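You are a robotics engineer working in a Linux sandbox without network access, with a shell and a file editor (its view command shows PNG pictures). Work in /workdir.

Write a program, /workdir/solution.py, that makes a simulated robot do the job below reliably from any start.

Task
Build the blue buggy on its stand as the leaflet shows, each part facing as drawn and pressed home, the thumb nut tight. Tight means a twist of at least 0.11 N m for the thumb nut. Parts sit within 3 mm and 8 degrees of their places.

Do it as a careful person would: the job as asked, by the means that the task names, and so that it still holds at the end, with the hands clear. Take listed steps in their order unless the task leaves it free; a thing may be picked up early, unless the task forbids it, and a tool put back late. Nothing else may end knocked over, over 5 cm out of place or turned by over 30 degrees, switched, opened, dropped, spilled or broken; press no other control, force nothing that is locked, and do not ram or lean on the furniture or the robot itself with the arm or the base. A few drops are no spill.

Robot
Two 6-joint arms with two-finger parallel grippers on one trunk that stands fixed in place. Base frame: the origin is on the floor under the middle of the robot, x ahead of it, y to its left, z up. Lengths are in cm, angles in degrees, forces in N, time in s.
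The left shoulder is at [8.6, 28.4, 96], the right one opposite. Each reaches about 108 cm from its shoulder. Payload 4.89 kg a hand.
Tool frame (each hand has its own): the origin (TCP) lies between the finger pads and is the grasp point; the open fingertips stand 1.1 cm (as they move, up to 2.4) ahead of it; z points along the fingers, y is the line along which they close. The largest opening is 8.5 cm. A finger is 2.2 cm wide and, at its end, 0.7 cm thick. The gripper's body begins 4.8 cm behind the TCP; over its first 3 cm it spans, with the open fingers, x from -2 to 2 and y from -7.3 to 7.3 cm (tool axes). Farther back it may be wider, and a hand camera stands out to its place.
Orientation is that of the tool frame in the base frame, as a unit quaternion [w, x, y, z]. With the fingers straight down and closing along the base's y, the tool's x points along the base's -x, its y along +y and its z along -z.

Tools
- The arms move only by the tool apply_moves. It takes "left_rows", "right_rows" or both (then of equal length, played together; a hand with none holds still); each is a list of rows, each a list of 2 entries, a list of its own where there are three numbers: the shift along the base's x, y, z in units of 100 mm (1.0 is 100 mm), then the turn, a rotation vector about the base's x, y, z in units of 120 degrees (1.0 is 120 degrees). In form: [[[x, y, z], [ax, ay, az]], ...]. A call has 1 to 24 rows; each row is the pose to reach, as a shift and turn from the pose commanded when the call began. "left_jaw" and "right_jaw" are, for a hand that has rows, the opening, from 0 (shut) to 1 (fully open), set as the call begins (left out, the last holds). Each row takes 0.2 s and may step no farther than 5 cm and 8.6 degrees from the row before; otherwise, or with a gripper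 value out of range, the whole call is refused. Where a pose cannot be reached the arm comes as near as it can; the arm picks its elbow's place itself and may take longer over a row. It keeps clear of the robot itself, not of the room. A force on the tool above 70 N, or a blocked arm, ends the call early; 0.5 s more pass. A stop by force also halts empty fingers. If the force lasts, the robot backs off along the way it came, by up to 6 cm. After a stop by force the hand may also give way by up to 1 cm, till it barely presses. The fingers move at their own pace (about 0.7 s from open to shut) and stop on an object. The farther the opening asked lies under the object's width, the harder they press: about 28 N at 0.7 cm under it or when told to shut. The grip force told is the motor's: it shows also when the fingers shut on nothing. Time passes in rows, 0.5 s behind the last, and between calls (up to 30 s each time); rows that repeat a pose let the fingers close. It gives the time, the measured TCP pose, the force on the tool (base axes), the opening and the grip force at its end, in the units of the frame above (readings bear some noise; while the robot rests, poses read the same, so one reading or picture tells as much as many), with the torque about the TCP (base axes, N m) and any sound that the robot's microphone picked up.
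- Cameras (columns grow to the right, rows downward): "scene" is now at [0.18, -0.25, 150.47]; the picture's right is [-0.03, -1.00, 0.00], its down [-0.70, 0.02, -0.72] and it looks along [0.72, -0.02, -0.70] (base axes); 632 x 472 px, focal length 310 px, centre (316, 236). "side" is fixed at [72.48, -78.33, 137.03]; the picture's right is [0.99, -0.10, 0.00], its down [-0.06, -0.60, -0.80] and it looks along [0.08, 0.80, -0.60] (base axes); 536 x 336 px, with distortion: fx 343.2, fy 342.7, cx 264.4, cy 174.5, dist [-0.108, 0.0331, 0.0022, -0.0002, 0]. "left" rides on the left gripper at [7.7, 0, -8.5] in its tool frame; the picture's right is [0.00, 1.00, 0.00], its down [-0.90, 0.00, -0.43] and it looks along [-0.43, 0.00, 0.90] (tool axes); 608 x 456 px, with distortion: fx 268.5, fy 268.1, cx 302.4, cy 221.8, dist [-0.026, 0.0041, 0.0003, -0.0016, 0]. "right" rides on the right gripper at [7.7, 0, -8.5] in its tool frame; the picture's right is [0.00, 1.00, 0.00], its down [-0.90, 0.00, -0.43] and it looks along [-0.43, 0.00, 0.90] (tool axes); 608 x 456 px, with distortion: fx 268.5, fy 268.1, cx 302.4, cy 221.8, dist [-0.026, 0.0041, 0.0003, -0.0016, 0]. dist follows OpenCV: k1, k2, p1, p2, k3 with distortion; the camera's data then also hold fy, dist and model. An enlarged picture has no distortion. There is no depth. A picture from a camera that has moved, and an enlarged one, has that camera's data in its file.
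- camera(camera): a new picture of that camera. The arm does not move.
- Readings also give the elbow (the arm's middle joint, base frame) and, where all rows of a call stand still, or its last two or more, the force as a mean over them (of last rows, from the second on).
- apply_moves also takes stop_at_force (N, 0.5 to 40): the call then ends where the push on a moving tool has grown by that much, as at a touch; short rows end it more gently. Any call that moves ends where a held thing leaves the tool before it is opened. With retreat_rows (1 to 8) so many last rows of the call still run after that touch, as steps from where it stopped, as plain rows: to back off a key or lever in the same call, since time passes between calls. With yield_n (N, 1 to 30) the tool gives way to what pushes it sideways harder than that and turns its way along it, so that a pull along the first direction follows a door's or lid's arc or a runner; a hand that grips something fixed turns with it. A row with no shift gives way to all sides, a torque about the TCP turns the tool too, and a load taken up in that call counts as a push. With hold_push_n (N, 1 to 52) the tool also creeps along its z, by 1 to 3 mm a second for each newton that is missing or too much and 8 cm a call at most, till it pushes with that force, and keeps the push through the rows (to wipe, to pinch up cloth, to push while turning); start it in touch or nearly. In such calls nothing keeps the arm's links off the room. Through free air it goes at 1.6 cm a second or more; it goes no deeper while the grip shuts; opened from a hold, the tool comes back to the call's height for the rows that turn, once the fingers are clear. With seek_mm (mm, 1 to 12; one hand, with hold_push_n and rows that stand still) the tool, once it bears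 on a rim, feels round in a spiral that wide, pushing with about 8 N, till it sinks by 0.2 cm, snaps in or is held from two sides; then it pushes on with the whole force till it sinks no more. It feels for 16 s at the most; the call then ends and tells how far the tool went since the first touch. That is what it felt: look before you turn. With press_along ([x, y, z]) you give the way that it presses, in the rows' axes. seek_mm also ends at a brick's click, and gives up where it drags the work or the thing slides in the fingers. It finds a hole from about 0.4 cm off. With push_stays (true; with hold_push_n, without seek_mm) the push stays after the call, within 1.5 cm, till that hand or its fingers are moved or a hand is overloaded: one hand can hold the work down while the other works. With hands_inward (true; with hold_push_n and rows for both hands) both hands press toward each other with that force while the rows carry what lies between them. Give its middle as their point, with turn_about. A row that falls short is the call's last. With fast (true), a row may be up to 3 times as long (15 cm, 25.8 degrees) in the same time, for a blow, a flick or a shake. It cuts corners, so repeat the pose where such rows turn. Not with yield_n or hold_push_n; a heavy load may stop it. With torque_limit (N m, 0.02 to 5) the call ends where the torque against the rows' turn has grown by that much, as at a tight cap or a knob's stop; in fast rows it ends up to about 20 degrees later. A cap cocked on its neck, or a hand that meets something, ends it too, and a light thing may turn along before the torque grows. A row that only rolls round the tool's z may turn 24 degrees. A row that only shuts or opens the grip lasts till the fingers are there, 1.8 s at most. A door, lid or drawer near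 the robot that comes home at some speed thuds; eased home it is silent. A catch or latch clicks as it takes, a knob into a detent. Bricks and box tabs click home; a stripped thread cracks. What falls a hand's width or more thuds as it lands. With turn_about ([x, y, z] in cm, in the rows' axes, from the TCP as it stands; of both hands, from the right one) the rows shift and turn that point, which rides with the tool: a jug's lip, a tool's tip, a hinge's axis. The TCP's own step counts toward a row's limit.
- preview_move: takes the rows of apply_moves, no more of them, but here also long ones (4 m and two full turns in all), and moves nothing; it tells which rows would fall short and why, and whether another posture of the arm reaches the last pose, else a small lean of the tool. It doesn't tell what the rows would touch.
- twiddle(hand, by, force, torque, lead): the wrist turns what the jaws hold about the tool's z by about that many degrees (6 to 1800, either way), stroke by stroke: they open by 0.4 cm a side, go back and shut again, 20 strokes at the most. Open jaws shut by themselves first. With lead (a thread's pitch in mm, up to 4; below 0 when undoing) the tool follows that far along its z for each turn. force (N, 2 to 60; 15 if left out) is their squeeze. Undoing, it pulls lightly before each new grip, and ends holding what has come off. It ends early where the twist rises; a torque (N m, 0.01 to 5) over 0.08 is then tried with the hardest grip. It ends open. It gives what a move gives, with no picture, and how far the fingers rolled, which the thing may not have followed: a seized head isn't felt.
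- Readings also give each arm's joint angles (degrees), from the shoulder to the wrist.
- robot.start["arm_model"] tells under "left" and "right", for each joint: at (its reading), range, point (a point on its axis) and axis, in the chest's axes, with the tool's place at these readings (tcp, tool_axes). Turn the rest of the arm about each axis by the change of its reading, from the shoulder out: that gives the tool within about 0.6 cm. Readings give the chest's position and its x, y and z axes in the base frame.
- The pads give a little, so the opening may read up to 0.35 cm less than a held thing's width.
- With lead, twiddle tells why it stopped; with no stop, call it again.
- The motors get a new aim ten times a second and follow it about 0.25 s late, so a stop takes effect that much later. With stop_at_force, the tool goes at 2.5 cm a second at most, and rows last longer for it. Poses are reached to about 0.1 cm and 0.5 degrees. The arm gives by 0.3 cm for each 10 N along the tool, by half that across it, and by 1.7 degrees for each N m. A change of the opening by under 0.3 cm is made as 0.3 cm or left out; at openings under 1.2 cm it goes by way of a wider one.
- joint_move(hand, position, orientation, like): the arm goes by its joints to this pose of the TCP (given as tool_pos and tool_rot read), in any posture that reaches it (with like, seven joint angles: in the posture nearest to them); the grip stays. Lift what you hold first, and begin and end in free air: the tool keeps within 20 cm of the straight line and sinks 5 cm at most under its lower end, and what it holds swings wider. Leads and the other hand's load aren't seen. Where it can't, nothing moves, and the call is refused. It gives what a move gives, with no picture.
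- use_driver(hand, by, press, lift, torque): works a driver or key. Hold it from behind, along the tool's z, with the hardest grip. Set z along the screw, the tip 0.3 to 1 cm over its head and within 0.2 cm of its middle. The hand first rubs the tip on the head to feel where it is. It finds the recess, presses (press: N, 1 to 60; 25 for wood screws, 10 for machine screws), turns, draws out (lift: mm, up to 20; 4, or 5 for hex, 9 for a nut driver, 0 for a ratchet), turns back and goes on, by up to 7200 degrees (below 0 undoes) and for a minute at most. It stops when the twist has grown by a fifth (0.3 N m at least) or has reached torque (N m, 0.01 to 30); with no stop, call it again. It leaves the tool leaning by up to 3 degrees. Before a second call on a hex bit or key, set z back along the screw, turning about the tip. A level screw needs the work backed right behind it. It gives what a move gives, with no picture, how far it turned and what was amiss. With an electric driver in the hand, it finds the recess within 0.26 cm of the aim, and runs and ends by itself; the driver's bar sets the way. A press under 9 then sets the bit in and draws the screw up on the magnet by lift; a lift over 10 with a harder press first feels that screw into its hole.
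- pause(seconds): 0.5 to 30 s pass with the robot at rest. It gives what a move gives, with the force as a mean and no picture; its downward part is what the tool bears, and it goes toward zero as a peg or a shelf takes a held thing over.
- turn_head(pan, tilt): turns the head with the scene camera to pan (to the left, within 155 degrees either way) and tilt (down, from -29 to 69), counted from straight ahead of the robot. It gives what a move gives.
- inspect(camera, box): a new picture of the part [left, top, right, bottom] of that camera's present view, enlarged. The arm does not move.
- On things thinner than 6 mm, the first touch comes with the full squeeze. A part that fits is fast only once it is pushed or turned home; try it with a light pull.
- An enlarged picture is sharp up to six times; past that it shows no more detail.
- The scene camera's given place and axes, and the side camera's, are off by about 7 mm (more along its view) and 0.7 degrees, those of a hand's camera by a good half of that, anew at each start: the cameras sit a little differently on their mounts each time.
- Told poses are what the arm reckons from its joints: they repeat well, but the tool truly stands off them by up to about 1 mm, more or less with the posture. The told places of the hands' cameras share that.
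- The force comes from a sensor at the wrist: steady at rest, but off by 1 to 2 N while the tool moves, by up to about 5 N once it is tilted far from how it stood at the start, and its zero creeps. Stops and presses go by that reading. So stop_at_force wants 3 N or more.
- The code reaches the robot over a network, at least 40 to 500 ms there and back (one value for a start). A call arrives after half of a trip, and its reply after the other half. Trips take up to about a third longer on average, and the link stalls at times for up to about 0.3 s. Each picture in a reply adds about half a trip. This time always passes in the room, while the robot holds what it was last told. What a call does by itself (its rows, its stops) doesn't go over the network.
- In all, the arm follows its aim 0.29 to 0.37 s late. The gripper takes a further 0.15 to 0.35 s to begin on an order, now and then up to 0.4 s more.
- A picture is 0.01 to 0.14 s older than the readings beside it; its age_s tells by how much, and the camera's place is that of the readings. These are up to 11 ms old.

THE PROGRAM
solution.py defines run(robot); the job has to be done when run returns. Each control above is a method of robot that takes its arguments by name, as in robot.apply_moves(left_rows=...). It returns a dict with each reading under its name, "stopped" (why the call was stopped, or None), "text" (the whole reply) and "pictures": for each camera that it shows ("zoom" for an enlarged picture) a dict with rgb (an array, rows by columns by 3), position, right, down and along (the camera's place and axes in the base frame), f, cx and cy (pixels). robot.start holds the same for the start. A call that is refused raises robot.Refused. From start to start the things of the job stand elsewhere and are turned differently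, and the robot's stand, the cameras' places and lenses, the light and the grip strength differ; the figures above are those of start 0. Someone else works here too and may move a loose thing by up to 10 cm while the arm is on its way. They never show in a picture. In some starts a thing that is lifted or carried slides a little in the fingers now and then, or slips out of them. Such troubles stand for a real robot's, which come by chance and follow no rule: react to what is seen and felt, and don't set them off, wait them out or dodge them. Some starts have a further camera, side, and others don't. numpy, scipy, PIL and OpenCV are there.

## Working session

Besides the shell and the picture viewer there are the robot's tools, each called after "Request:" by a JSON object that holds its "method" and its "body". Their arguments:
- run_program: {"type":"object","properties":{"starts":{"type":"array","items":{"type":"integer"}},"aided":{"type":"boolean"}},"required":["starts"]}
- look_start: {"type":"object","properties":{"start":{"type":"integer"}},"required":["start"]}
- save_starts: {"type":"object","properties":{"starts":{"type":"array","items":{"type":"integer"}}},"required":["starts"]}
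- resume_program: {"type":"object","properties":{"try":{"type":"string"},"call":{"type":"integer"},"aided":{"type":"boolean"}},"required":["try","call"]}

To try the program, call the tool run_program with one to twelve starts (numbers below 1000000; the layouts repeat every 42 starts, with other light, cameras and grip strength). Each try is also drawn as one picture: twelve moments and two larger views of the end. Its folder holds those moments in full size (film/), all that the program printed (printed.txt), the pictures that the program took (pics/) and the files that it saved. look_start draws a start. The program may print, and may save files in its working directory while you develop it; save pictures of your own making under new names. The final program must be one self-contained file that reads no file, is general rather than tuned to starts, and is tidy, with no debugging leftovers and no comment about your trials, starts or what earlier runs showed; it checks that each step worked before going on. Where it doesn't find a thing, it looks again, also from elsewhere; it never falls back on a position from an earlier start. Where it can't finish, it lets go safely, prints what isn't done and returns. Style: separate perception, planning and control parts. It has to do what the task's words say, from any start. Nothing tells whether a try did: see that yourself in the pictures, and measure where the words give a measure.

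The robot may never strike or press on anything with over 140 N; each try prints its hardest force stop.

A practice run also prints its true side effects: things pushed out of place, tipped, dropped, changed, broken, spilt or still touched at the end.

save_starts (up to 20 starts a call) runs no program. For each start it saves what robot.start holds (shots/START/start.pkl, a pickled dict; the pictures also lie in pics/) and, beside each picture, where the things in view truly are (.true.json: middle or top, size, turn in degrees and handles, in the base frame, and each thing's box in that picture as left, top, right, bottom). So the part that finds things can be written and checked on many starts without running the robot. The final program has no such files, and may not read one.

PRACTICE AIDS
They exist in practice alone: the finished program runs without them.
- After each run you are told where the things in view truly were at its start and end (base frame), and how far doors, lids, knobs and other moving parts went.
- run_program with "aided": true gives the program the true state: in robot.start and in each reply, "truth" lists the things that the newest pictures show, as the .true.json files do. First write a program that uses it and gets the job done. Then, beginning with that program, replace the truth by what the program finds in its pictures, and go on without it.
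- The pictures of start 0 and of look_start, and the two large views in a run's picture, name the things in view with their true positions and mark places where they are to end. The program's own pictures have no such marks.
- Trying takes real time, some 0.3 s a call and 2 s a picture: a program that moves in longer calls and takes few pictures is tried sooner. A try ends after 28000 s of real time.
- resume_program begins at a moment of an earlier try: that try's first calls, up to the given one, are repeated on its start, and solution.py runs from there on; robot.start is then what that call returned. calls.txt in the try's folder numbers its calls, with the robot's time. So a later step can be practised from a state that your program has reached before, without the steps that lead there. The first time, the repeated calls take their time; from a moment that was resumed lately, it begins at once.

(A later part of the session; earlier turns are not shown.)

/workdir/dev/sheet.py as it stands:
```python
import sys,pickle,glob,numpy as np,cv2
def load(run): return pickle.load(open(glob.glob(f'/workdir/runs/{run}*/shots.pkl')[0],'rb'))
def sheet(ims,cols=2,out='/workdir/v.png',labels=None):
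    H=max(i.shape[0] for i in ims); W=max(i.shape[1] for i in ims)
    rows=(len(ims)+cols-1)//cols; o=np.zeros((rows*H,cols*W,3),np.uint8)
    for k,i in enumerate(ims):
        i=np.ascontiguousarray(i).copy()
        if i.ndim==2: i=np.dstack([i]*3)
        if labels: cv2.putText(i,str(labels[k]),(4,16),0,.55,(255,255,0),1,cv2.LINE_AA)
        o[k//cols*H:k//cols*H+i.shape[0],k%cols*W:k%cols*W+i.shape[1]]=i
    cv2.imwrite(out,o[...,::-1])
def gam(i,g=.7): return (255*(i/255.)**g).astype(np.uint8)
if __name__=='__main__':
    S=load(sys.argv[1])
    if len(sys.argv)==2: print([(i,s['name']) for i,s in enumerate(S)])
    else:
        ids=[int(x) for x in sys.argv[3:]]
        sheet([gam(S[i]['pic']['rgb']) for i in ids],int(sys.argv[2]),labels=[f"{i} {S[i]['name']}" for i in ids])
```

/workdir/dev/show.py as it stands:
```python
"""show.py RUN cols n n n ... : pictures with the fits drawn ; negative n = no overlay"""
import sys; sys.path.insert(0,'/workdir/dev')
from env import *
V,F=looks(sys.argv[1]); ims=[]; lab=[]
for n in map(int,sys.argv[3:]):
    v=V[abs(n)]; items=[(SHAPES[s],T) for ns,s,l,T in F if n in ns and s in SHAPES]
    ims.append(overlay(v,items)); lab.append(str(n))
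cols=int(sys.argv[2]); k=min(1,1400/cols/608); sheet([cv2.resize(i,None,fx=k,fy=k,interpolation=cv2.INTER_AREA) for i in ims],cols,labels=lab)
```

Request:
{"method": "run_program", "body": {"starts": [0,1,2,3,5,6,7,8]}}

```text
start 0: the program ran to its end; ended at 45 s after 26 calls; force stops 0; side effects: none; picture: runs/017_start0/film.png
truly, at the start (base frame, cm): gear motor middle [85.5, 25.8, 75.7], turned 174.0 degrees; gear motor middle [85.9, -25.9, 75.7], turned 2.0 degrees; motor clamp middle [70.4, 23.7, 75.8], turned -91.0 degrees; buggy wheel middle [85.4, 15.4, 77.4], turned 4.0 degrees; head lamp middle [69.9, 30.9, 74.9], turned -2.0 degrees; buggy wheel middle [86.0, -15.5, 77.4], turned 4.0 degrees; head lamp middle [68.2, -11.3, 75.3], turned -56.0 degrees; thumb nut middle [67.7, -16.4, 75.3], turned 20.0 degrees; orange battery pack middle [74.7, -13.5, 75.5], turned 152.0 degrees; kit controller middle [77.8, 25.2, 76.2], turned -91.0 degrees; driver shield middle [67.4, -35.1, 75.1], turned 78.0 degrees; distance sensor middle [79.5, 10.7, 75.3], turned -103.0 degrees; plug-in receiver middle [80.2, -30.4, 75.2], turned 0.0 degrees; power parts card middle [79.0, -20.0, 74.8], turned -90.0 degrees; buggy chassis middle [78.3, 0.0, 79.8], turned -90.0 degrees; chassis parts card middle [78.5, 20.0, 75.1], turned -91.0 degrees
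truly, at the end (base frame, cm): gear motor middle [85.5, 25.8, 75.7], turned 174.0 degrees; gear motor middle [85.9, -25.9, 75.7], turned 2.0 degrees; motor clamp middle [70.4, 23.7, 75.8], turned -91.0 degrees; buggy wheel middle [85.4, 15.4, 77.4], turned 4.0 degrees; head lamp middle [69.9, 30.9, 74.9], turned -2.0 degrees; buggy wheel middle [86.0, -15.5, 77.4], turned 4.0 degrees; head lamp middle [68.2, -11.3, 75.3], turned -56.0 degrees; thumb nut middle [67.7, -16.4, 75.3], turned 20.0 degrees; orange battery pack middle [74.7, -13.5, 75.5], turned 152.0 degrees; kit controller middle [77.8, 25.2, 76.2], turned -91.0 degrees; driver shield middle [67.4, -35.1, 75.1], turned 78.0 degrees; distance sensor middle [79.5, 10.7, 75.3], turned -103.0 degrees; plug-in receiver middle [80.2, -30.4, 75.2], turned 0.0 degrees
[25] Stopped: the left camera doesn't make out the chassis.
[26] Not done: right motor, left motor, motor clamp, thumb nut, right wheel, left wheel, controller, driver shield, battery pack, receiver, distance sensor, right lamp, left lamp.
calls 26 pictures 10 real 49

start 1: the program ran to its end; ended at 26 s after 16 calls; force stops 0; side effects: none; picture: runs/017_start1/film.png
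truly, at the start (base frame, cm): gear motor middle [85.9, 25.9, 75.7], turned 175.0 degrees; gear motor middle [86.2, -25.8, 75.7], turned 3.0 degrees; motor clamp middle [70.8, 23.5, 75.8], turned -90.0 degrees; buggy wheel middle [86.0, 15.5, 77.4], turned 5.0 degrees; head lamp middle [91.3, 12.0, 74.8], turned 20.0 degrees; buggy wheel middle [86.2, -15.4, 77.4], turned 5.0 degrees; head lamp middle [65.5, -13.3, 74.7], turned 108.0 degrees; thumb nut middle [79.6, -19.6, 75.3], turned 127.0 degrees; orange battery pack middle [76.2, -13.3, 75.5], turned 159.0 degrees; kit controller middle [78.2, 25.1, 76.2], turned -90.0 degrees; driver shield middle [77.3, -31.9, 75.1], turned -100.0 degrees; distance sensor middle [75.7, 13.7, 75.5], turned -82.0 degrees; plug-in receiver middle [87.9, -33.6, 74.7], turned 8.0 degrees; buggy chassis middle [78.3, 0.0, 79.8], turned -90.0 degrees; chassis parts card middle [79.0, 20.0, 75.1], turned -90.0 degrees; power parts card middle [79.3, -20.0, 74.8], turned -89.0 degrees
truly, at the end (base frame, cm): gear motor middle [85.9, 25.9, 75.7], turned 175.0 degrees; gear motor middle [86.2, -25.8, 75.7], turned 3.0 degrees; motor clamp middle [70.8, 23.5, 75.8], turned -90.0 degrees; buggy wheel middle [86.0, 15.5, 77.4], turned 5.0 degrees; head lamp middle [91.3, 12.0, 74.8], turned 20.0 degrees; buggy wheel middle [86.2, -15.4, 77.4], turned 5.0 degrees; head lamp middle [65.5, -13.3, 74.7], turned 108.0 degrees; thumb nut middle [79.6, -19.6, 75.3], turned 127.0 degrees; orange battery pack middle [76.2, -13.3, 75.5], turned 159.0 degrees; kit controller middle [78.2, 25.1, 76.2], turned -90.0 degrees; driver shield middle [77.3, -31.9, 75.1], turned -100.0 degrees; distance sensor middle [75.7, 13.7, 75.5], turned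 -82.0 degrees; plug-in receiver middle [87.9, -33.6, 74.7], turned 8.0 degrees
[15] Stopped: the right camera doesn't make out the chassis.
[16] Not done: right motor, left motor, motor clamp, thumb nut, right wheel, left wheel, controller, driver shield, battery pack, receiver, distance sensor, right lamp, left lamp.
calls 16 pictures 6 real 29

start 2: the program ran to its end; ended at 2681 s after 1149 calls; force stops 0; side effects: none; picture: runs/017_start2/film.png
truly, at the start (base frame, cm): gear motor middle [89.2, 30.3, 75.7], turned 176.0 degrees; gear motor middle [90.9, -20.9, 75.7], turned 5.0 degrees; motor clamp middle [74.2, 27.6, 75.8], turned -89.0 degrees; buggy wheel middle [89.6, 19.9, 77.4], turned 6.0 degrees; head lamp middle [77.9, 17.3, 75.3], turned 92.0 degrees; buggy wheel middle [91.0, -10.5, 77.4], turned 5.0 degrees; head lamp middle [83.5, -8.0, 75.3], turned 33.0 degrees; thumb nut middle [79.4, -9.4, 75.3], turned 101.0 degrees; orange battery pack middle [96.7, -15.5, 75.4], turned -139.0 degrees; kit controller middle [81.6, 29.3, 76.2], turned -89.0 degrees; driver shield middle [82.7, -31.0, 75.1], turned 18.0 degrees; distance sensor middle [87.6, 23.7, 75.3], turned 165.0 degrees; plug-in receiver middle [75.1, -31.3, 74.7], turned 126.0 degrees; chassis parts card middle [82.5, 24.3, 75.1], turned -89.0 degrees
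truly, at the end (base frame, cm): gear motor middle [86.3, 9.4, 79.8], turned 101.0 degrees; gear motor middle [86.4, 0.6, 79.8], turned 80.0 degrees; motor clamp middle [87.3, 5.0, 81.3], turned -89.0 degrees; buggy wheel middle [88.4, 11.2, 79.8], turned -180.0 degrees; head lamp middle [74.8, 8.6, 80.4], turned -89.0 degrees; buggy wheel middle [88.5, -1.2, 79.8], turned 8.0 degrees; head lamp middle [74.9, 1.1, 80.3], turned -90.0 degrees; thumb nut middle [87.3, 5.0, 82.5], turned -157.0 degrees; orange battery pack middle [91.7, 5.0, 80.1], turned -90.0 degrees; kit controller middle [79.7, 5.0, 80.0], turned -90.0 degrees; driver shield middle [79.7, 4.9, 81.0], turned -89.0 degrees; distance sensor middle [74.5, 4.9, 80.4], turned -90.0 degrees; plug-in receiver middle [69.8, 5.0, 74.7], turned 75.0 degrees
[267] left wheel: it doesn't show in its place
[275] left wheel: it isn't where it was
[418] battery pack: the right arm fell short (stopped in row 5 (right hand): the held thing left the tool; the commanded pose is now the measured one)
[435] battery pack: it isn't where it was
[503] receiver: the right arm fell short (stopped in row 6 (right hand): the held thing left the tool; the commanded pose is now the measured one)
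[529] receiver: the right arm fell short (stopped in row 12 (right hand): the held thing left the tool; the commanded pose is now the measured one)
[961] GAVE UP the receiver couldn't be put on
[1031] left lamp: the chassis isn't where it was
[1066] left lamp: the chassis isn't where it was
[1102] left lamp: the chassis isn't where it was
[1149] Not done: receiver.
calls 1149 pictures 307 real 3329

start 3: the program ran to its end; ended at 1501 s after 644 calls; force stops 0; side effects: none; picture: runs/017_start3/film.png
truly, at the start (base frame, cm): gear motor middle [85.2, 20.3, 75.7], turned 171.0 degrees; gear motor middle [85.9, -30.9, 75.7], turned 4.0 degrees; motor clamp middle [70.0, 18.9, 75.8], turned -94.0 degrees; buggy wheel middle [84.7, 9.9, 77.4], turned 1.0 degrees; head lamp middle [64.4, 17.2, 74.7], turned 138.0 degrees; buggy wheel middle [86.0, -20.5, 77.4], turned 4.0 degrees; head lamp middle [68.8, -20.5, 75.3], turned -179.0 degrees; thumb nut middle [91.2, -14.9, 74.8], turned 151.0 degrees; orange battery pack middle [80.7, -24.7, 75.5], turned -88.0 degrees; kit controller middle [77.5, 20.0, 76.2], turned -94.0 degrees; driver shield middle [70.5, -37.2, 75.1], turned -114.0 degrees; distance sensor middle [76.4, 10.5, 76.6], turned -94.0 degrees; plug-in receiver middle [91.2, -37.6, 74.7], turned -124.0 degrees; power parts card middle [79.0, -25.0, 74.8], turned -90.0 degrees; buggy chassis middle [78.3, -5.0, 79.8], turned -90.0 degrees; build stand middle [79.0, -5.0, 76.5], turned -90.0 degrees
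truly, at the end (base frame, cm): gear motor middle [81.5, -0.8, 79.8], turned -92.0 degrees; gear motor middle [81.5, -9.5, 79.8], turned 82.0 degrees; motor clamp middle [82.5, -5.2, 81.3], turned -91.0 degrees; buggy wheel middle [83.7, 1.0, 79.8], turned 179.0 degrees; head lamp middle [70.1, -1.3, 80.3], turned -90.0 degrees; buggy wheel middle [83.6, -11.4, 79.8], turned 8.0 degrees; head lamp middle [70.0, -8.9, 80.3], turned -91.0 degrees; thumb nut middle [82.5, -5.2, 82.4], turned 145.0 degrees; orange battery pack middle [86.9, -5.2, 80.1], turned -90.0 degrees; kit controller middle [74.9, -5.0, 80.0], turned -90.0 degrees; driver shield middle [74.9, -5.1, 81.0], turned -90.0 degrees; distance sensor middle [69.6, -5.1, 80.4], turned -90.0 degrees; plug-in receiver middle [79.1, -5.2, 80.4], turned 91.0 degrees
[300] left wheel: it doesn't show in its place
[495] receiver: it sits badly in the fingers
[644] The buggy is built.
calls 644 pictures 167 real 2099

start 5: the program ran to its end; ended at 1693 s after 839 calls; force stops 0; side effects: none; picture: runs/017_start5/film.png
truly, at the start (base frame, cm): gear motor middle [90.7, 24.5, 75.7], turned 167.0 degrees; gear motor middle [90.9, -25.9, 75.7], turned 2.0 degrees; motor clamp middle [75.5, 24.2, 75.8], turned -98.0 degrees; buggy wheel middle [89.4, 14.2, 77.4], turned -3.0 degrees; head lamp middle [93.8, 18.6, 75.3], turned -36.0 degrees; buggy wheel middle [91.0, -15.5, 77.4], turned 4.0 degrees; head lamp middle [80.9, -15.6, 75.3], turned 19.0 degrees; thumb nut middle [87.7, -19.5, 75.3], turned -98.0 degrees; orange battery pack middle [78.9, -9.1, 75.4], turned -167.0 degrees; kit controller middle [83.0, 24.8, 76.2], turned -98.0 degrees; driver shield middle [77.3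, -32.8, 75.1], turned -53.0 degrees; distance sensor middle [82.5, 15.6, 75.5], turned 87.0 degrees; plug-in receiver middle [86.7, -33.8, 74.7], turned 105.0 degrees; buggy chassis middle [83.3, 0.0, 79.8], turned -90.0 degrees; power parts card middle [84.0, -20.0, 74.8], turned -90.0 degrees
truly, at the end (base frame, cm): gear motor middle [86.4, 3.9, 80.6], turned -89.0 degrees; gear motor middle [86.5, -4.2, 79.8], turned 80.0 degrees; motor clamp middle [75.6, 24.2, 75.8], turned -98.0 degrees; buggy wheel middle [87.9, 9.5, 75.7], turned 121.0 degrees; head lamp middle [75.0, -3.8, 80.4], turned -89.0 degrees; buggy wheel middle [88.6, -6.0, 79.8], turned 8.0 degrees; head lamp middle [74.9, 3.8, 80.3], turned -89.0 degrees; thumb nut middle [87.7, -19.5, 75.3], turned -98.0 degrees; orange battery pack middle [91.8, 0.2, 80.1], turned -89.0 degrees; kit controller middle [79.8, 0.2, 80.0], turned -89.0 degrees; driver shield middle [79.8, 0.1, 81.0], turned -89.0 degrees; distance sensor middle [82.5, 15.6, 75.5], turned 87.0 degrees; plug-in receiver middle [84.0, 0.1, 80.4], turned -89.0 degrees
[190] motor clamp: it sits badly in the fingers
[208] motor clamp: it sits badly in the fingers
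[226] motor clamp: it sits badly in the fingers
[244] motor clamp: it sits badly in the fingers
[262] motor clamp: it sits badly in the fingers
[280] motor clamp: it sits badly in the fingers
[298] motor clamp: it sits badly in the fingers
[316] motor clamp: it sits badly in the fingers
[334] motor clamp: it sits badly in the fingers
[334] GAVE UP the motor clamp couldn't be put on
[339] thumb nut: the fingers can't get at it
[345] thumb nut: the fingers can't get at it
[350] thumb nut: the fingers can't get at it
[355] thumb nut: the fingers can't get at it
[360] thumb nut: the fingers can't get at it
[365] thumb nut: the fingers can't get at it
[370] thumb nut: the fingers can't get at it
[375] thumb nut: the fingers can't get at it
[380] thumb nut: the fingers can't get at it
[380] GAVE UP the thumb nut couldn't be put on
[410] right wheel: it doesn't show in its place
[418] right wheel: it isn't in its place
[428] right wheel: it isn't in its place
[495] left wheel: it doesn't show in its place
[512] left wheel: the fingers can't get at it
[517] left wheel: the fingers can't get at it
[522] left wheel: the fingers can't get at it
[527] left wheel: the fingers can't get at it
[532] left wheel: the fingers can't get at it
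[537] left wheel: the fingers can't get at it
[542] left wheel: the fingers can't get at it
[547] left wheel: the fingers can't get at it
[547] GAVE UP the left wheel couldn't be put on
[698] receiver: it has shifted in the fingers
[739] distance sensor: the fingers can't get at it
[746] distance sensor: the fingers can't get at it
[752] distance sensor: the fingers can't get at it
[757] distance sensor: the fingers can't get at it
[763] distance sensor: the fingers can't get at it
[769] distance sensor: the fingers can't get at it
[774] distance sensor: the fingers can't get at it
[779] distance sensor: the fingers can't get at it
[784] distance sensor: the fingers can't get at it
[784] GAVE UP the distance sensor couldn't be put on
[839] Not done: motor clamp, thumb nut, left wheel, distance sensor.
calls 839 pictures 238 real 2254

start 6: the program ran to its end; ended at 1371 s after 626 calls; force stops 0; side effects: none; picture: runs/017_start6/film.png
truly, at the start (base frame, cm): gear motor middle [85.9, 30.1, 75.7], turned 169.0 degrees; gear motor middle [88.9, -22.2, 75.7], turned -4.0 degrees; motor clamp middle [70.6, 29.2, 75.8], turned -96.0 degrees; buggy wheel middle [85.0, 19.7, 77.4], turned -1.0 degrees; head lamp middle [63.6, 21.6, 74.7], turned 59.0 degrees; buggy wheel middle [90.2, -11.9, 77.4], turned -3.0 degrees; head lamp middle [90.7, -4.9, 74.8], turned 121.0 degrees; thumb nut middle [85.6, -5.1, 75.1], turned 100.0 degrees; orange battery pack middle [78.6, -10.0, 75.5], turned 106.0 degrees; kit controller middle [78.1, 30.1, 76.2], turned -96.0 degrees; driver shield middle [87.8, -28.1, 75.3], turned -77.0 degrees; distance sensor middle [76.1, 18.7, 75.8], turned 12.0 degrees; plug-in receiver middle [68.0, -31.0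, 74.7], turned 158.0 degrees; chassis parts card middle [78.4, 24.9, 75.1], turned -96.0 degrees; buggy chassis middle [78.3, 5.0, 79.8], turned -90.0 degrees
truly, at the end (base frame, cm): gear motor middle [81.3, 9.3, 79.8], turned 100.0 degrees; gear motor middle [81.3, 0.6, 79.8], turned 80.0 degrees; motor clamp middle [82.3, 5.0, 81.3], turned 90.0 degrees; buggy wheel middle [83.4, 11.2, 79.8], turned 180.0 degrees; head lamp middle [69.9, 8.8, 80.3], turned -90.0 degrees; buggy wheel middle [83.4, -1.3, 79.8], turned 10.0 degrees; head lamp middle [69.8, 1.2, 80.3], turned -90.0 degrees; thumb nut middle [82.3, 5.0, 82.5], turned -96.0 degrees; orange battery pack middle [86.7, 4.9, 80.1], turned -90.0 degrees; kit controller middle [74.7, 5.1, 80.0], turned -90.0 degrees; driver shield middle [74.7, 5.0, 81.0], turned -90.0 degrees; distance sensor middle [69.4, 5.0, 80.4], turned -90.0 degrees; plug-in receiver middle [78.9, 5.0, 80.4], turned -91.0 degrees
[363] battery pack: the right arm fell short (stopped in row 7 (right hand): the held thing left the tool; the commanded pose is now the measured one)
[431] receiver: the right arm fell short (stopped in row 12 (right hand): the held thing left the tool; the commanded pose is now the measured one)
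[478] receiver: it has shifted in the fingers
[528] distance sensor: the left arm fell short (stopped in row 5 (left hand): the held thing left the tool; the commanded pose is now the measured one)
[563] right lamp: the right arm fell short (None)
[626] The buggy is built.
calls 626 pictures 160 real 1835

start 7: the program ran to its end; ended at 2349 s after 1111 calls; force stops 0; side effects: none; picture: runs/017_start7/film.png
truly, at the start (base frame, cm): gear motor middle [83.9, 25.3, 75.7], turned 177.0 degrees; gear motor middle [85.9, -25.9, 75.7], turned 3.0 degrees; motor clamp middle [68.9, 22.4, 75.8], turned -88.0 degrees; buggy wheel middle [84.3, 14.9, 77.4], turned 6.0 degrees; head lamp middle [70.9, 11.1, 75.3], turned 43.0 degrees; buggy wheel middle [86.0, -15.5, 77.4], turned 4.0 degrees; head lamp middle [66.4, -17.4, 74.7], turned -152.0 degrees; thumb nut middle [74.4, -8.1, 75.1], turned -3.0 degrees; orange battery pack middle [78.5, -15.2, 76.0], turned -90.0 degrees; kit controller middle [76.2, 24.2, 76.2], turned -88.0 degrees; driver shield middle [75.1, -34.8, 75.1], turned -172.0 degrees; distance sensor middle [85.0, 9.8, 75.3], turned 163.0 degrees; plug-in receiver middle [92.0, -25.3, 74.7], turned 55.0 degrees; power parts card middle [79.0, -20.0, 74.8], turned -90.0 degrees; buggy chassis middle [78.3, 0.0, 79.8], turned -90.0 degrees; build stand middle [79.0, 0.0, 76.5], turned -90.0 degrees
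truly, at the end (base frame, cm): gear motor middle [81.2, 4.4, 79.8], turned 100.0 degrees; gear motor middle [81.1, -4.4, 79.8], turned 79.0 degrees; motor clamp middle [82.2, 0.0, 81.3], turned -91.0 degrees; buggy wheel middle [83.3, 6.2, 79.8], turned 180.0 degrees; head lamp middle [70.9, 11.1, 75.3], turned 43.0 degrees; buggy wheel middle [83.2, -6.3, 79.8], turned 1.0 degrees; head lamp middle [69.7, -3.7, 80.3], turned -90.0 degrees; thumb nut middle [82.2, 0.0, 82.5], turned 19.0 degrees; orange battery pack middle [86.6, -0.1, 80.1], turned -90.0 degrees; kit controller middle [74.6, 0.1, 80.0], turned -90.0 degrees; driver shield middle [74.6, 0.0, 81.0], turned -91.0 degrees; distance sensor middle [69.3, 0.1, 80.4], turned -90.0 degrees; plug-in receiver middle [64.8, -7.1, 74.7], turned -104.0 degrees
[836] GAVE UP the receiver couldn't be put on
[919] right lamp: the left arm fell short (stopped in row 3 (left hand): the arm was blocked (forearm on something outside); the commanded pose is now the measured one)
[946] right lamp: the left arm fell short (stopped in row 3 (left hand): the arm was blocked (forearm on something outside); the commanded pose is now the measured one)
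[977] right lamp: the left arm fell short (stopped in row 3 (left hand): the arm was blocked (forearm on something outside); the commanded pose is now the measured one)
[1003] right lamp: the left arm fell short (stopped in row 1 (left hand): the arm was blocked (forearm on something outside); the commanded pose is now the measured one)
[1070] left lamp: the fingers can't get at it
[1075] left lamp: the fingers can't get at it
[1080] left lamp: the fingers can't get at it
[1085] left lamp: the fingers can't get at it
[1090] left lamp: the fingers can't get at it
[1095] left lamp: the fingers can't get at it
[1100] left lamp: the fingers can't get at it
[1105] left lamp: the fingers can't get at it
[1110] left lamp: the fingers can't get at it
[1110] GAVE UP the left lamp couldn't be put on
[1111] Not done: receiver, left lamp.
calls 1111 pictures 284 real 2958

start 8: the program ran to its end; ended at 2247 s after 1058 calls; force stops 0; side effects: none; picture: runs/017_start8/film.png
truly, at the start (base frame, cm): gear motor middle [87.5, 26.0, 75.7], turned 172.0 degrees; gear motor middle [85.9, -25.9, 75.7], turned 4.0 degrees; motor clamp middle [72.3, 24.5, 75.8], turned -93.0 degrees; buggy wheel middle [87.0, 15.6, 77.4], turned 1.0 degrees; head lamp middle [69.1, 12.2, 75.3], turned 34.0 degrees; buggy wheel middle [86.0, -15.5, 77.4], turned 4.0 degrees; head lamp middle [68.8, -8.2, 74.9], turned 96.0 degrees; thumb nut middle [76.9, -21.1, 75.3], turned 14.0 degrees; orange battery pack middle [67.6, -18.4, 75.5], turned -168.0 degrees; kit controller middle [79.8, 25.6, 76.2], turned -93.0 degrees; driver shield middle [83.4, -34.6, 75.1], turned -21.0 degrees; distance sensor middle [80.1, 13.6, 75.3], turned -130.0 degrees; plug-in receiver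 middle [89.4, -31.8, 74.7], turned 86.0 degrees; power parts card middle [79.0, -20.0, 74.8], turned -90.0 degrees; buggy chassis middle [78.3, 0.0, 79.8], turned -90.0 degrees; chassis parts card middle [80.3, 20.5, 75.1], turned -93.0 degrees
truly, at the end (base frame, cm): gear motor middle [81.4, 4.4, 79.8], turned 100.0 degrees; gear motor middle [81.3, -4.4, 79.8], turned 79.0 degrees; motor clamp middle [82.3, 0.0, 81.3], turned -90.0 degrees; buggy wheel middle [83.5, 6.2, 79.8], turned 179.0 degrees; head lamp middle [69.9, 3.8, 80.3], turned -90.0 degrees; buggy wheel middle [83.4, -6.2, 79.8], turned 177.0 degrees; head lamp middle [69.8, -3.8, 80.3], turned -91.0 degrees; thumb nut middle [82.3, 0.0, 82.5], turned 174.0 degrees; orange battery pack middle [86.7, 0.0, 80.1], turned -90.0 degrees; kit controller middle [74.7, 0.1, 80.0], turned -90.0 degrees; driver shield middle [74.7, 0.0, 81.0], turned -90.0 degrees; distance sensor middle [69.4, 0.0, 80.4], turned -91.0 degrees; plug-in receiver middle [64.6, 3.0, 74.7], turned 105.0 degrees
[859] GAVE UP the receiver couldn't be put on
[919] right lamp: the left arm fell short (stopped in row 1 (left hand): the arm was blocked (forearm on something outside); the commanded pose is now the measured one)
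[953] right lamp: the fingers can't get at it
[967] right lamp: the left arm fell short (stopped in row 2 (left hand): the arm was blocked; the commanded pose is now the measured one)
[982] right lamp: the fingers met something on their way down
[1058] Not done: receiver.
calls 1058 pictures 267 real 2867
```

View /workdir/runs/017_start6/film.png

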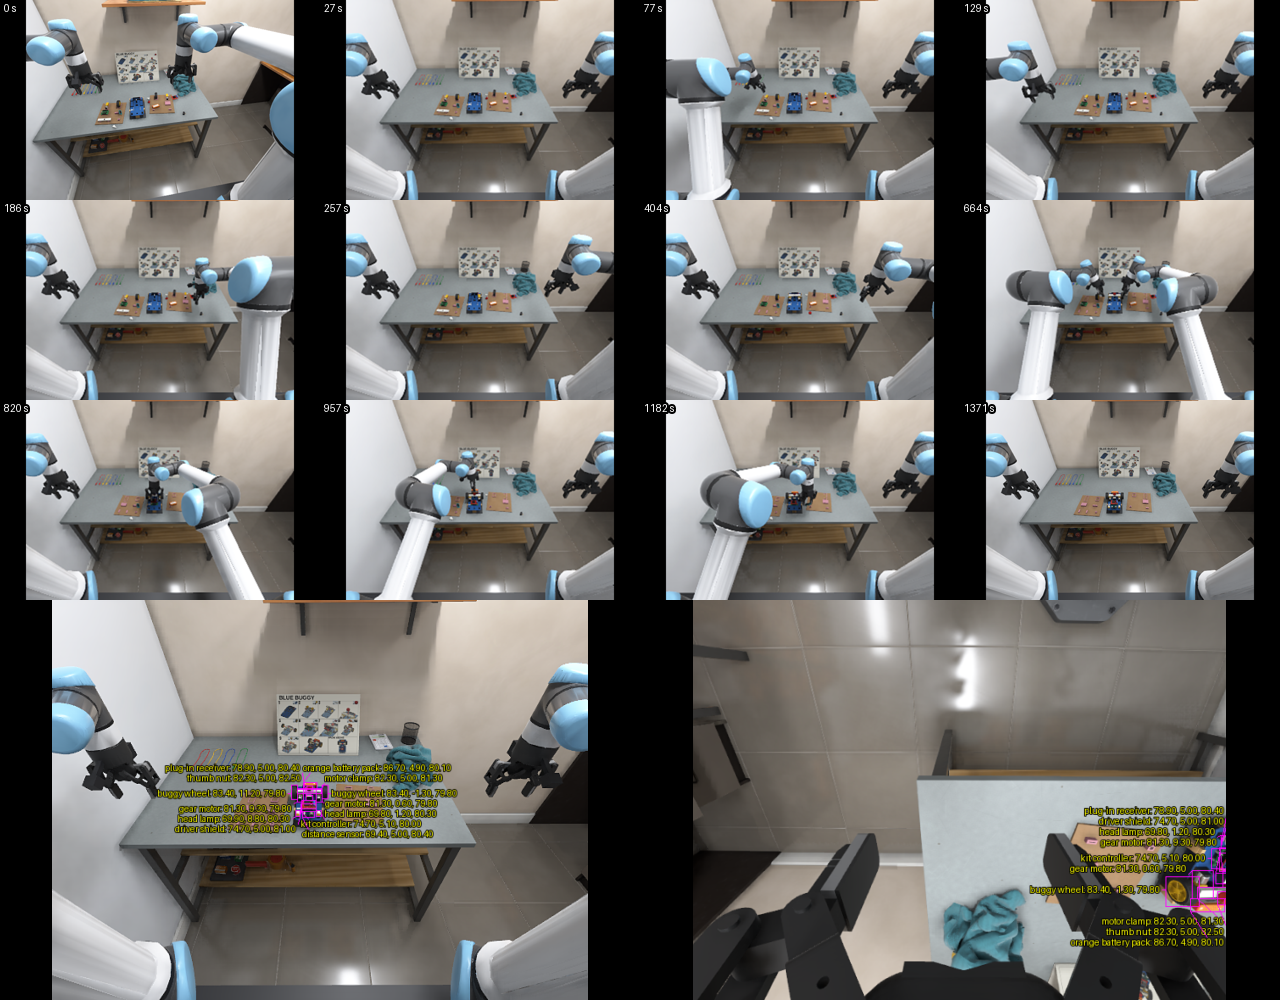

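```bash
cd /workdir; grep FIT runs/017_start0/log.txt | cut -c1-200; grep FIT runs/017_start1/log.txt | cut -c1-200; cat src/22_search.py
```

```text
   FIT find_chassis chassis [6] e0.72 p0.75 n400 [77.21  0.79 81.68] up [-0.    0.01  1.  ] 
   FIT find_chassis chassis [9] e0.78 p0.76 n358 [78.1  -0.5  80.49] up [-0. -0.  1.] 
   FIT find_chassis chassis [11] e0.76 p0.74 n397 [77.94  0.   80.39] up [0. 0. 1.] 
   FIT find_chassis chassis [13] e0.28 p0.59 n310 [77.02 -0.1  82.56] up [0.07 0.01 1.  ] 
   FIT find_chassis chassis [15] e0.50 p0.69 n400 [78.03  0.53 80.85] up [0.   0.02 1.  ] 
   FIT find_chassis chassis [19] e0.71 p0.69 n354 [78.63  0.21 80.28] up [-0.  0.  1.] 
   FIT find_chassis chassis [21] e0.30 p0.61 n400 [77.13  0.57 80.62] up [0.   0.03 1.  ] 
   FIT find_chassis chassis [23] e0.30 p0.64 n356 [77.35  0.63 81.75] up [-0.06 -0.04  1.  ] 
   FIT find_chassis chassis [25] e0.42 p0.65 n382 [77.66 -0.29 80.69] up [-0.03  0.01  1.  ] 
   FIT find_chassis chassis [6] e0.45 p0.65 n400 [77.67  0.27 82.3 ] up [-0.07  0.    1.  ] 
   FIT find_chassis chassis [9] e0.81 p0.77 n388 [77.72  0.38 80.6 ] up [-0. -0.  1.] 
   FIT find_chassis chassis [11] e0.37 p0.62 n398 [77.56  0.38 81.21] up [ 0.   -0.01  1.  ] 
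   FIT find_chassis chassis [13] e0.30 p0.60 n330 [77.89  0.36 82.38] up [ 0.06 -0.02  1.  ] 
   FIT find_chassis chassis [15] e0.37 p0.64 n399 [78.36  0.51 81.64] up [-0.03  0.04  1.  ] 

def colour_features(rgb):
    """Two chroma coordinates and the log of the brightness, for table-balanced colours."""
    red, green, blue = np.moveaxis(rgb, -1, 0)
    total = red + green + blue + 0.25
    return np.stack([(red - green) / total, (red + green - 2 * blue) / (2 * total),
                     np.log(total / 3.25)], -1)


@lru_cache(None)
def paint_table():
    """For a grid of balanced colours, the chance of each paint."""
    levels = (np.arange(64) + 0.5) / 28
    features = colour_features(np.stack(np.meshgrid(levels, levels, levels, indexing='ij'), -1))
    odds = []
    for name in PAINTS:
        hue, chroma, light, *spreads = PAINT_COLOURS[name]
        local = (features @ turn(Z, hue) - [chroma, 0, light]) / spreads
        odds.append((1 + (local ** 2).sum(-1) / 8) ** -5.5 / np.prod(spreads))
    odds = np.stack(odds, -1).reshape(-1, len(PAINTS))
    return (odds / (odds.sum(1, keepdims=True) + 0.05)).astype(np.float32)


def paint_chances(view, rgb):
    cells = np.minimum(rgb / view.camera.white * 28, 63).astype(int)
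    return paint_table()[(cells[..., 0] * 64 + cells[..., 1]) * 64 + cells[..., 2]]


def learn_white(views):
    """Takes the bare table's colour in some pictures of one camera as its white."""
    colours = np.concatenate([v.rgb[::3, ::3].reshape(-1, 3) for v in views])
    grey = colours[np.ptp(colours, axis=1) < 0.25 * colours.max(1)]
    grey = grey[grey.mean(1) > 0.65 * np.percentile(grey.mean(1), 80)]
    views[0].camera.white = np.median(grey, axis=0)


def paint_weights(paints):
    """Weights of skin samples that give small patches of colour a fair say."""
    weights = (np.bincount(paints, minlength=1)[paints] + 4.0) ** -0.5
    return np.where(paints == PAINTS.index('silver'), 0, weights)


def paint_match(views, shape, where, others=()):
    """How well the colours in the pictures agree with the shape at this pose."""
    total, weight = 0.0, 1.0
    for view in views:
        points, paints = shape.skin(apply(inverse(where), view.eye))
        points = apply(where, points)
        seen = view.shows(points, others)
        if seen.any():
            colours = view.sample(view.project(points[seen])[None])[0]
            weights = paint_weights(paints[seen])
            total += weights @ paint_chances(view, colours)[np.arange(seen.sum()), paints[seen]]
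            weight += weights.sum()
    return total / weight


def judge(views, shape, where, spread=0.2, prior=None, others=(), most=400):
    """Refines a pose, and scores its colours as well."""
    fit = refine(views, shape, where, spread, prior, others, most)
    fit.paint = paint_match(views, shape, fit.pose, others)
    return fit


class Finder:
    """Searches pictures for one shape over many rotations, by sliding point templates."""

    EDGE_POINTS, SKIN_POINTS, HALO_POINTS, BINS = 60, 36, 14, 8
    SIGHTS = sphere_points(320)

    def __init__(self, shape, cell):
        self.shape, self.cell = shape, cell
        self.main_paint = np.bincount(shape.paints[shape.skin_solid]).argmax()
        self.templates = {}

    def _template(self, sight):
        """Edge, skin and halo points as seen along one sight line, with normals and paints."""
        if sight not in self.templates:
            shape, chance = self.shape, np.random.default_rng(sight)
            eye = shape.middle + self.SIGHTS[sight] * max(30, 4 * shape.radius)
            _, edges, normals, weights = shape.contour(eye, 300)
            halo = edges + 2 * self.cell * normals
            halo = halo[~shape.hides(2 * halo - eye, eye)]
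            skin, paints = shape.skin(eye)
            picks = [chance.choice(len(w), n, len(w) < 2 * n, w / w.sum()) for w, n in (
                (weights ** 2, self.EDGE_POINTS), (paint_weights(paints) + 1e-6, self.SKIN_POINTS),
                (np.ones(len(halo)), self.HALO_POINTS))]
            points = np.concatenate([edges[picks[0]], skin[picks[1]], halo[picks[2]]])
            self.templates[sight] = points - shape.middle, normals[picks[0]], paints[picks[1]]
        return self.templates[sight]

    def _responses(self, view, centre, axes, half):
        """Maps of edge direction and of paint, on a grid square to the line of sight."""
        fine = int(np.clip(self.cell * view.scale(centre) / 1.5, 1, 4))
        size = 2 * half + 1
        ticks = ((np.arange(size * fine) + 0.5) / fine - size / 2) * self.cell
        grid = centre + ticks[None, :, None] * axes[0] + ticks[:, None, None] * axes[1]
        blur = max(0.7, 0.4 * self.cell * view.scale(centre) / fine)
        rgb = view.sample(view.project(grid), cv2.GaussianBlur(view.rgb, (0, 0), blur))
        level = cv2.blur(rgb.mean(2), (5, 5)) + 40
        dx, dy = (cv2.Sobel(rgb, cv2.CV_32F, *d) / 8 for d in ((1, 0), (0, 1)))
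        xx, yy, xy = ((p * q).sum(2) for p, q in ((dx, dx), (dy, dy), (dx, dy)))
        contrast = np.maximum(np.sqrt(xx + yy) - 1.2, 0) / level
        strength, direction = contrast / (contrast + 0.04), 0.5 * np.arctan2(2 * xy, xx - yy)
        maps = [strength * np.cos(direction - k * np.pi / self.BINS) ** 8 for k in range(self.BINS)]
        chances = paint_chances(view, rgb)
        maps += [*np.moveaxis(chances, -1, 0), 1 - chances[..., self.main_paint]]
        maps = np.array(maps).reshape(-1, size, fine, size, fine)
        maps = np.concatenate([maps[:self.BINS].max((2, 4)), maps[self.BINS:].mean((2, 4))])
        return (100 * maps + 150 * ndimage.maximum_filter(maps, (1, 3, 3))).astype(np.uint8)

    def _slide(self, view, centre, rotations, shifts):
        """The score of each rotation at each shift across the line of sight."""
        toward, distance = unit(view.eye - centre), norm(view.eye - centre)
        across = unit(np.cross(toward, view.pose[:3, 1]))
        axes = np.array([across, np.cross(toward, across), toward])
        reach = int(1.15 * self.shape.radius / self.cell) + 4
        windows = sliding_window_view(self._responses(view, centre, axes, reach + shifts),
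                                      (2 * shifts + 1,) * 2, axis=(1, 2))
        sights, which = np.unique((toward @ rotations @ self.SIGHTS.T).argmax(1), return_inverse=True)
        points, normals, paints = (np.array(t)[which] for t in zip(*map(self._template, sights)))
        onto = (axes @ rotations).transpose(0, 2, 1)
        points, normals = points @ onto, normals @ onto
        cells = np.rint(points[..., :2] / (1 - points[..., 2:] / distance) / self.cell).astype(int)
        cells = np.clip(cells + reach, 0, 2 * reach)
        bins = np.rint(np.arctan2(normals[..., 1], normals[..., 0]) / np.pi * self.BINS).astype(int)
        halo = np.full((len(rotations), self.HALO_POINTS), self.BINS + len(PAINTS))
        channels = np.concatenate([bins % self.BINS, self.BINS + paints, halo], axis=1)
        scores = np.zeros((len(rotations), 2 * shifts + 1, 2 * shifts + 1), np.uint16)
        for k in range(channels.shape[1]):
            scores += windows[channels[:, k], cells[:, k, 1], cells[:, k, 0]]
        return scores, axes

    def guesses(self, views, centre, reach, rotations, places, count):
        """The best distinct poses; places gives, for a rotation, where the middle may lie."""
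        shifts = int((reach + 0.5) / self.cell) + 1
        slid = [self._slide(view, centre, rotations, shifts) for view in views]
        found = []
        for k in np.argsort(-sum(s.max((1, 2)).astype(int) for s, _ in slid))[:400]:
            middles = places(rotations[k])
            total = np.zeros(len(middles))
            for view, (scores, axes) in zip(views, slid):
                local = (middles - centre) @ axes.T
                cells = local[:, :2] / (1 - local[:, 2:] / norm(view.eye - centre)) / self.cell
                cells = np.rint(cells).astype(int) + shifts
                inside = np.all((cells >= 0) & (cells <= 2 * shifts), axis=1)
                total[inside] += scores[k, cells[inside, 1], cells[inside, 0]]
            origin = middles[total.argmax()] - rotations[k] @ self.shape.middle
            found.append((total.max(), pose(origin, rotations[k])))
        chosen = []
        for _, where in sorted(found, key=lambda f: -f[0]):
            if all(np.sum(where[:3, :3] * c[:3, :3]) < 2.88 or
                   norm(where[:3, 3] - c[:3, 3]) > 4 * self.cell for c in chosen):
                chosen.append(where)
                if len(chosen) == count:
                    break
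        return chosen

    def best(self, views, guesses, others=()):
        fits = [judge(views, self.shape, where, 2 * self.cell, None, others, 160)
                for where in guesses]
        fits = sorted(fits, key=lambda fit: -fit.score)[:3]
        return max((judge(views, self.shape, fit.pose, 0.2, None, others) for fit in fits),
                   key=lambda fit: fit.score)

    def lying(self, views, centre, reach, rotations, floors, count=14, others=()):
        """The best fit with the middle over a place near centre and the foot on one of the floors."""
        ticks = np.arange(-reach, reach + 1e-6, self.cell)
        feet = grid(ticks + centre[0], ticks + centre[1], floors)
        outline = self.shape.outline - self.shape.middle
        return self.best(views, self.guesses(views, centre, reach, rotations,
                                             lambda rot: feet - Z * (outline @ rot[2]).min(),
                                             count), others)


def spins(ups, step):
    """The rotations that turn one of these directions of a part upward, at every heading."""
    return np.concatenate([turn(Z, np.arange(0, 360, step)) @ shortest_turn(up, Z) for up in ups])


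@lru_cache(None)
def finder(shape):
    return Finder(shape, 0.2 if shape.radius < 8 else 0.4)


@lru_cache(None)
def any_rotation():
    return np.concatenate([spins(sphere_points(90), 15), spins([X, -X, Y, -Y, Z, -Z], 10)])
```

```bash
cd /workdir; cat dev/env.py; python3 dev/show.py 017_start1 3 6 9 11 13 15
```

```text
import sys,os,glob,json,time,pickle; sys.path.insert(0,'/workdir/dev')
from sheet import *
for _f in sorted(glob.glob('/workdir/src/*.py')): exec(compile(open(_f).read(),_f,'exec'))
np.set_printoptions(precision=2,suppress=True,linewidth=200)
def overlay(v,items,col=(0,255,0),im=None):
    if im is None: im=gam(v.rgb.astype(np.uint8)).copy()
    for i,(sh,T) in enumerate(items):
        _,pts,_,w=sh.contour(apply(inverse(T),v.eye),1500); pts=apply(T,pts)
        if len(pts)==0: continue
        for (a,b) in v.project(pts[v.shows(pts,items[:i]+items[i+1:])]): cv2.circle(im,(int(a*16+8),int(b*16+8)),8,col,-1,cv2.LINE_AA,4)
    return im
KINDS={'motor':MOTOR,'clamp':CLAMP,'nut':NUT,'wheel':WHEEL,'controller':CONTROLLER,'shield':SHIELD,'pack':BATTERY,'receiver':RECEIVER,'sensor':SENSOR,'lamp':LAMP}
RUNS=['009_start0','010_start6','010_start9','010_start15','010_start22']
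def dataset(run):
    """views, chassis pose, [(name, hand, pose, views)]"""
    S=load(run); ch,errs=pickle.load(open(f'/workdir/dev/cal_{run}.pkl','rb')); P=pickle.load(open('/workdir/dev/poses.pkl','rb')); cams={}
    for s in S:
        if s['hand'] not in cams: cams[s['hand']]=Camera(s['pic']); cams[s['hand']].error=errs[s['hand']]
        s['v']=View(s['pic'],cams[s['hand']],[(gripper_shape(8.5),pose(*s['tool']))] if 'tool' in s else [])
    for h in cams: learn_white([s['v'] for s in S if s['hand']==h and s['name'][:2] in('ch','C','L','R')])
    L=[s for s in S if s['hand']!='scene' and s['name'][:2] not in('ch','ca')]
    return S,ch,[(L[i]['name'].split('_')[0],L[i]['hand'],P[run,i//3],[s['v'] for s in L[i:i+3]]) for i in range(0,len(L),3)],{'left':P[run,'lcard'],'right':P[run,'rcard']}
from PIL import Image
def looks(run):
    """the looks of a dev run as Views (with .n, .rec), and the fits"""
    d=glob.glob(f'/workdir/runs/{run}*')[0]; L,F=pickle.load(open(d+'/looks.pkl','rb'))
    files=sorted(glob.glob(d+'/pics/*_zoom.png'),key=lambda f:int(os.path.basename(f).split('_')[0]))[-len(L):]; out={}
    for rec,f in zip(L,files):
        j=json.load(open(f[:-4]+'.json')); pic=dict(rgb=np.array(Image.open(f).convert('RGB')),f=rec['focal'],cx=rec['centre'][0]+.5,cy=rec['centre'][1]+.5,position=rec['told'][:3,3],right=rec['told'][:3,0],down=rec['told'][:3,1],along=rec['told'][:3,2])
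        cam=Camera(pic); st=rec['state']
        cam.error,cam.white=(st['head'][1:] if rec['side']=='scene' else st['hands'][rec['side']][:2])
        v=View(pic,cam,[(gripper_shape(round(rec['gap'],1)),rec['tool'])] if rec['side']!='scene' else []); v.n=rec['n']; v.rec=rec; v.file=f; out[v.n]=v
    return out,F
def world_of(st):
    w=World(); w.chassis.pose,w.stand.pose,w.level,w.edge,w.bare_places=(st[k] for k in('chassis','stand','level','edge','bare'))
    for s,c in w.cards.items(): c.pose=st['cards'][s]
    for p,v in zip(w.parts,st['parts']): p.pose,p.fitted,p.doubtful=v
    return w
SHAPES={'chassis':CHASSIS,**{k:v.shape for k,v in KINDS.items()}}
```

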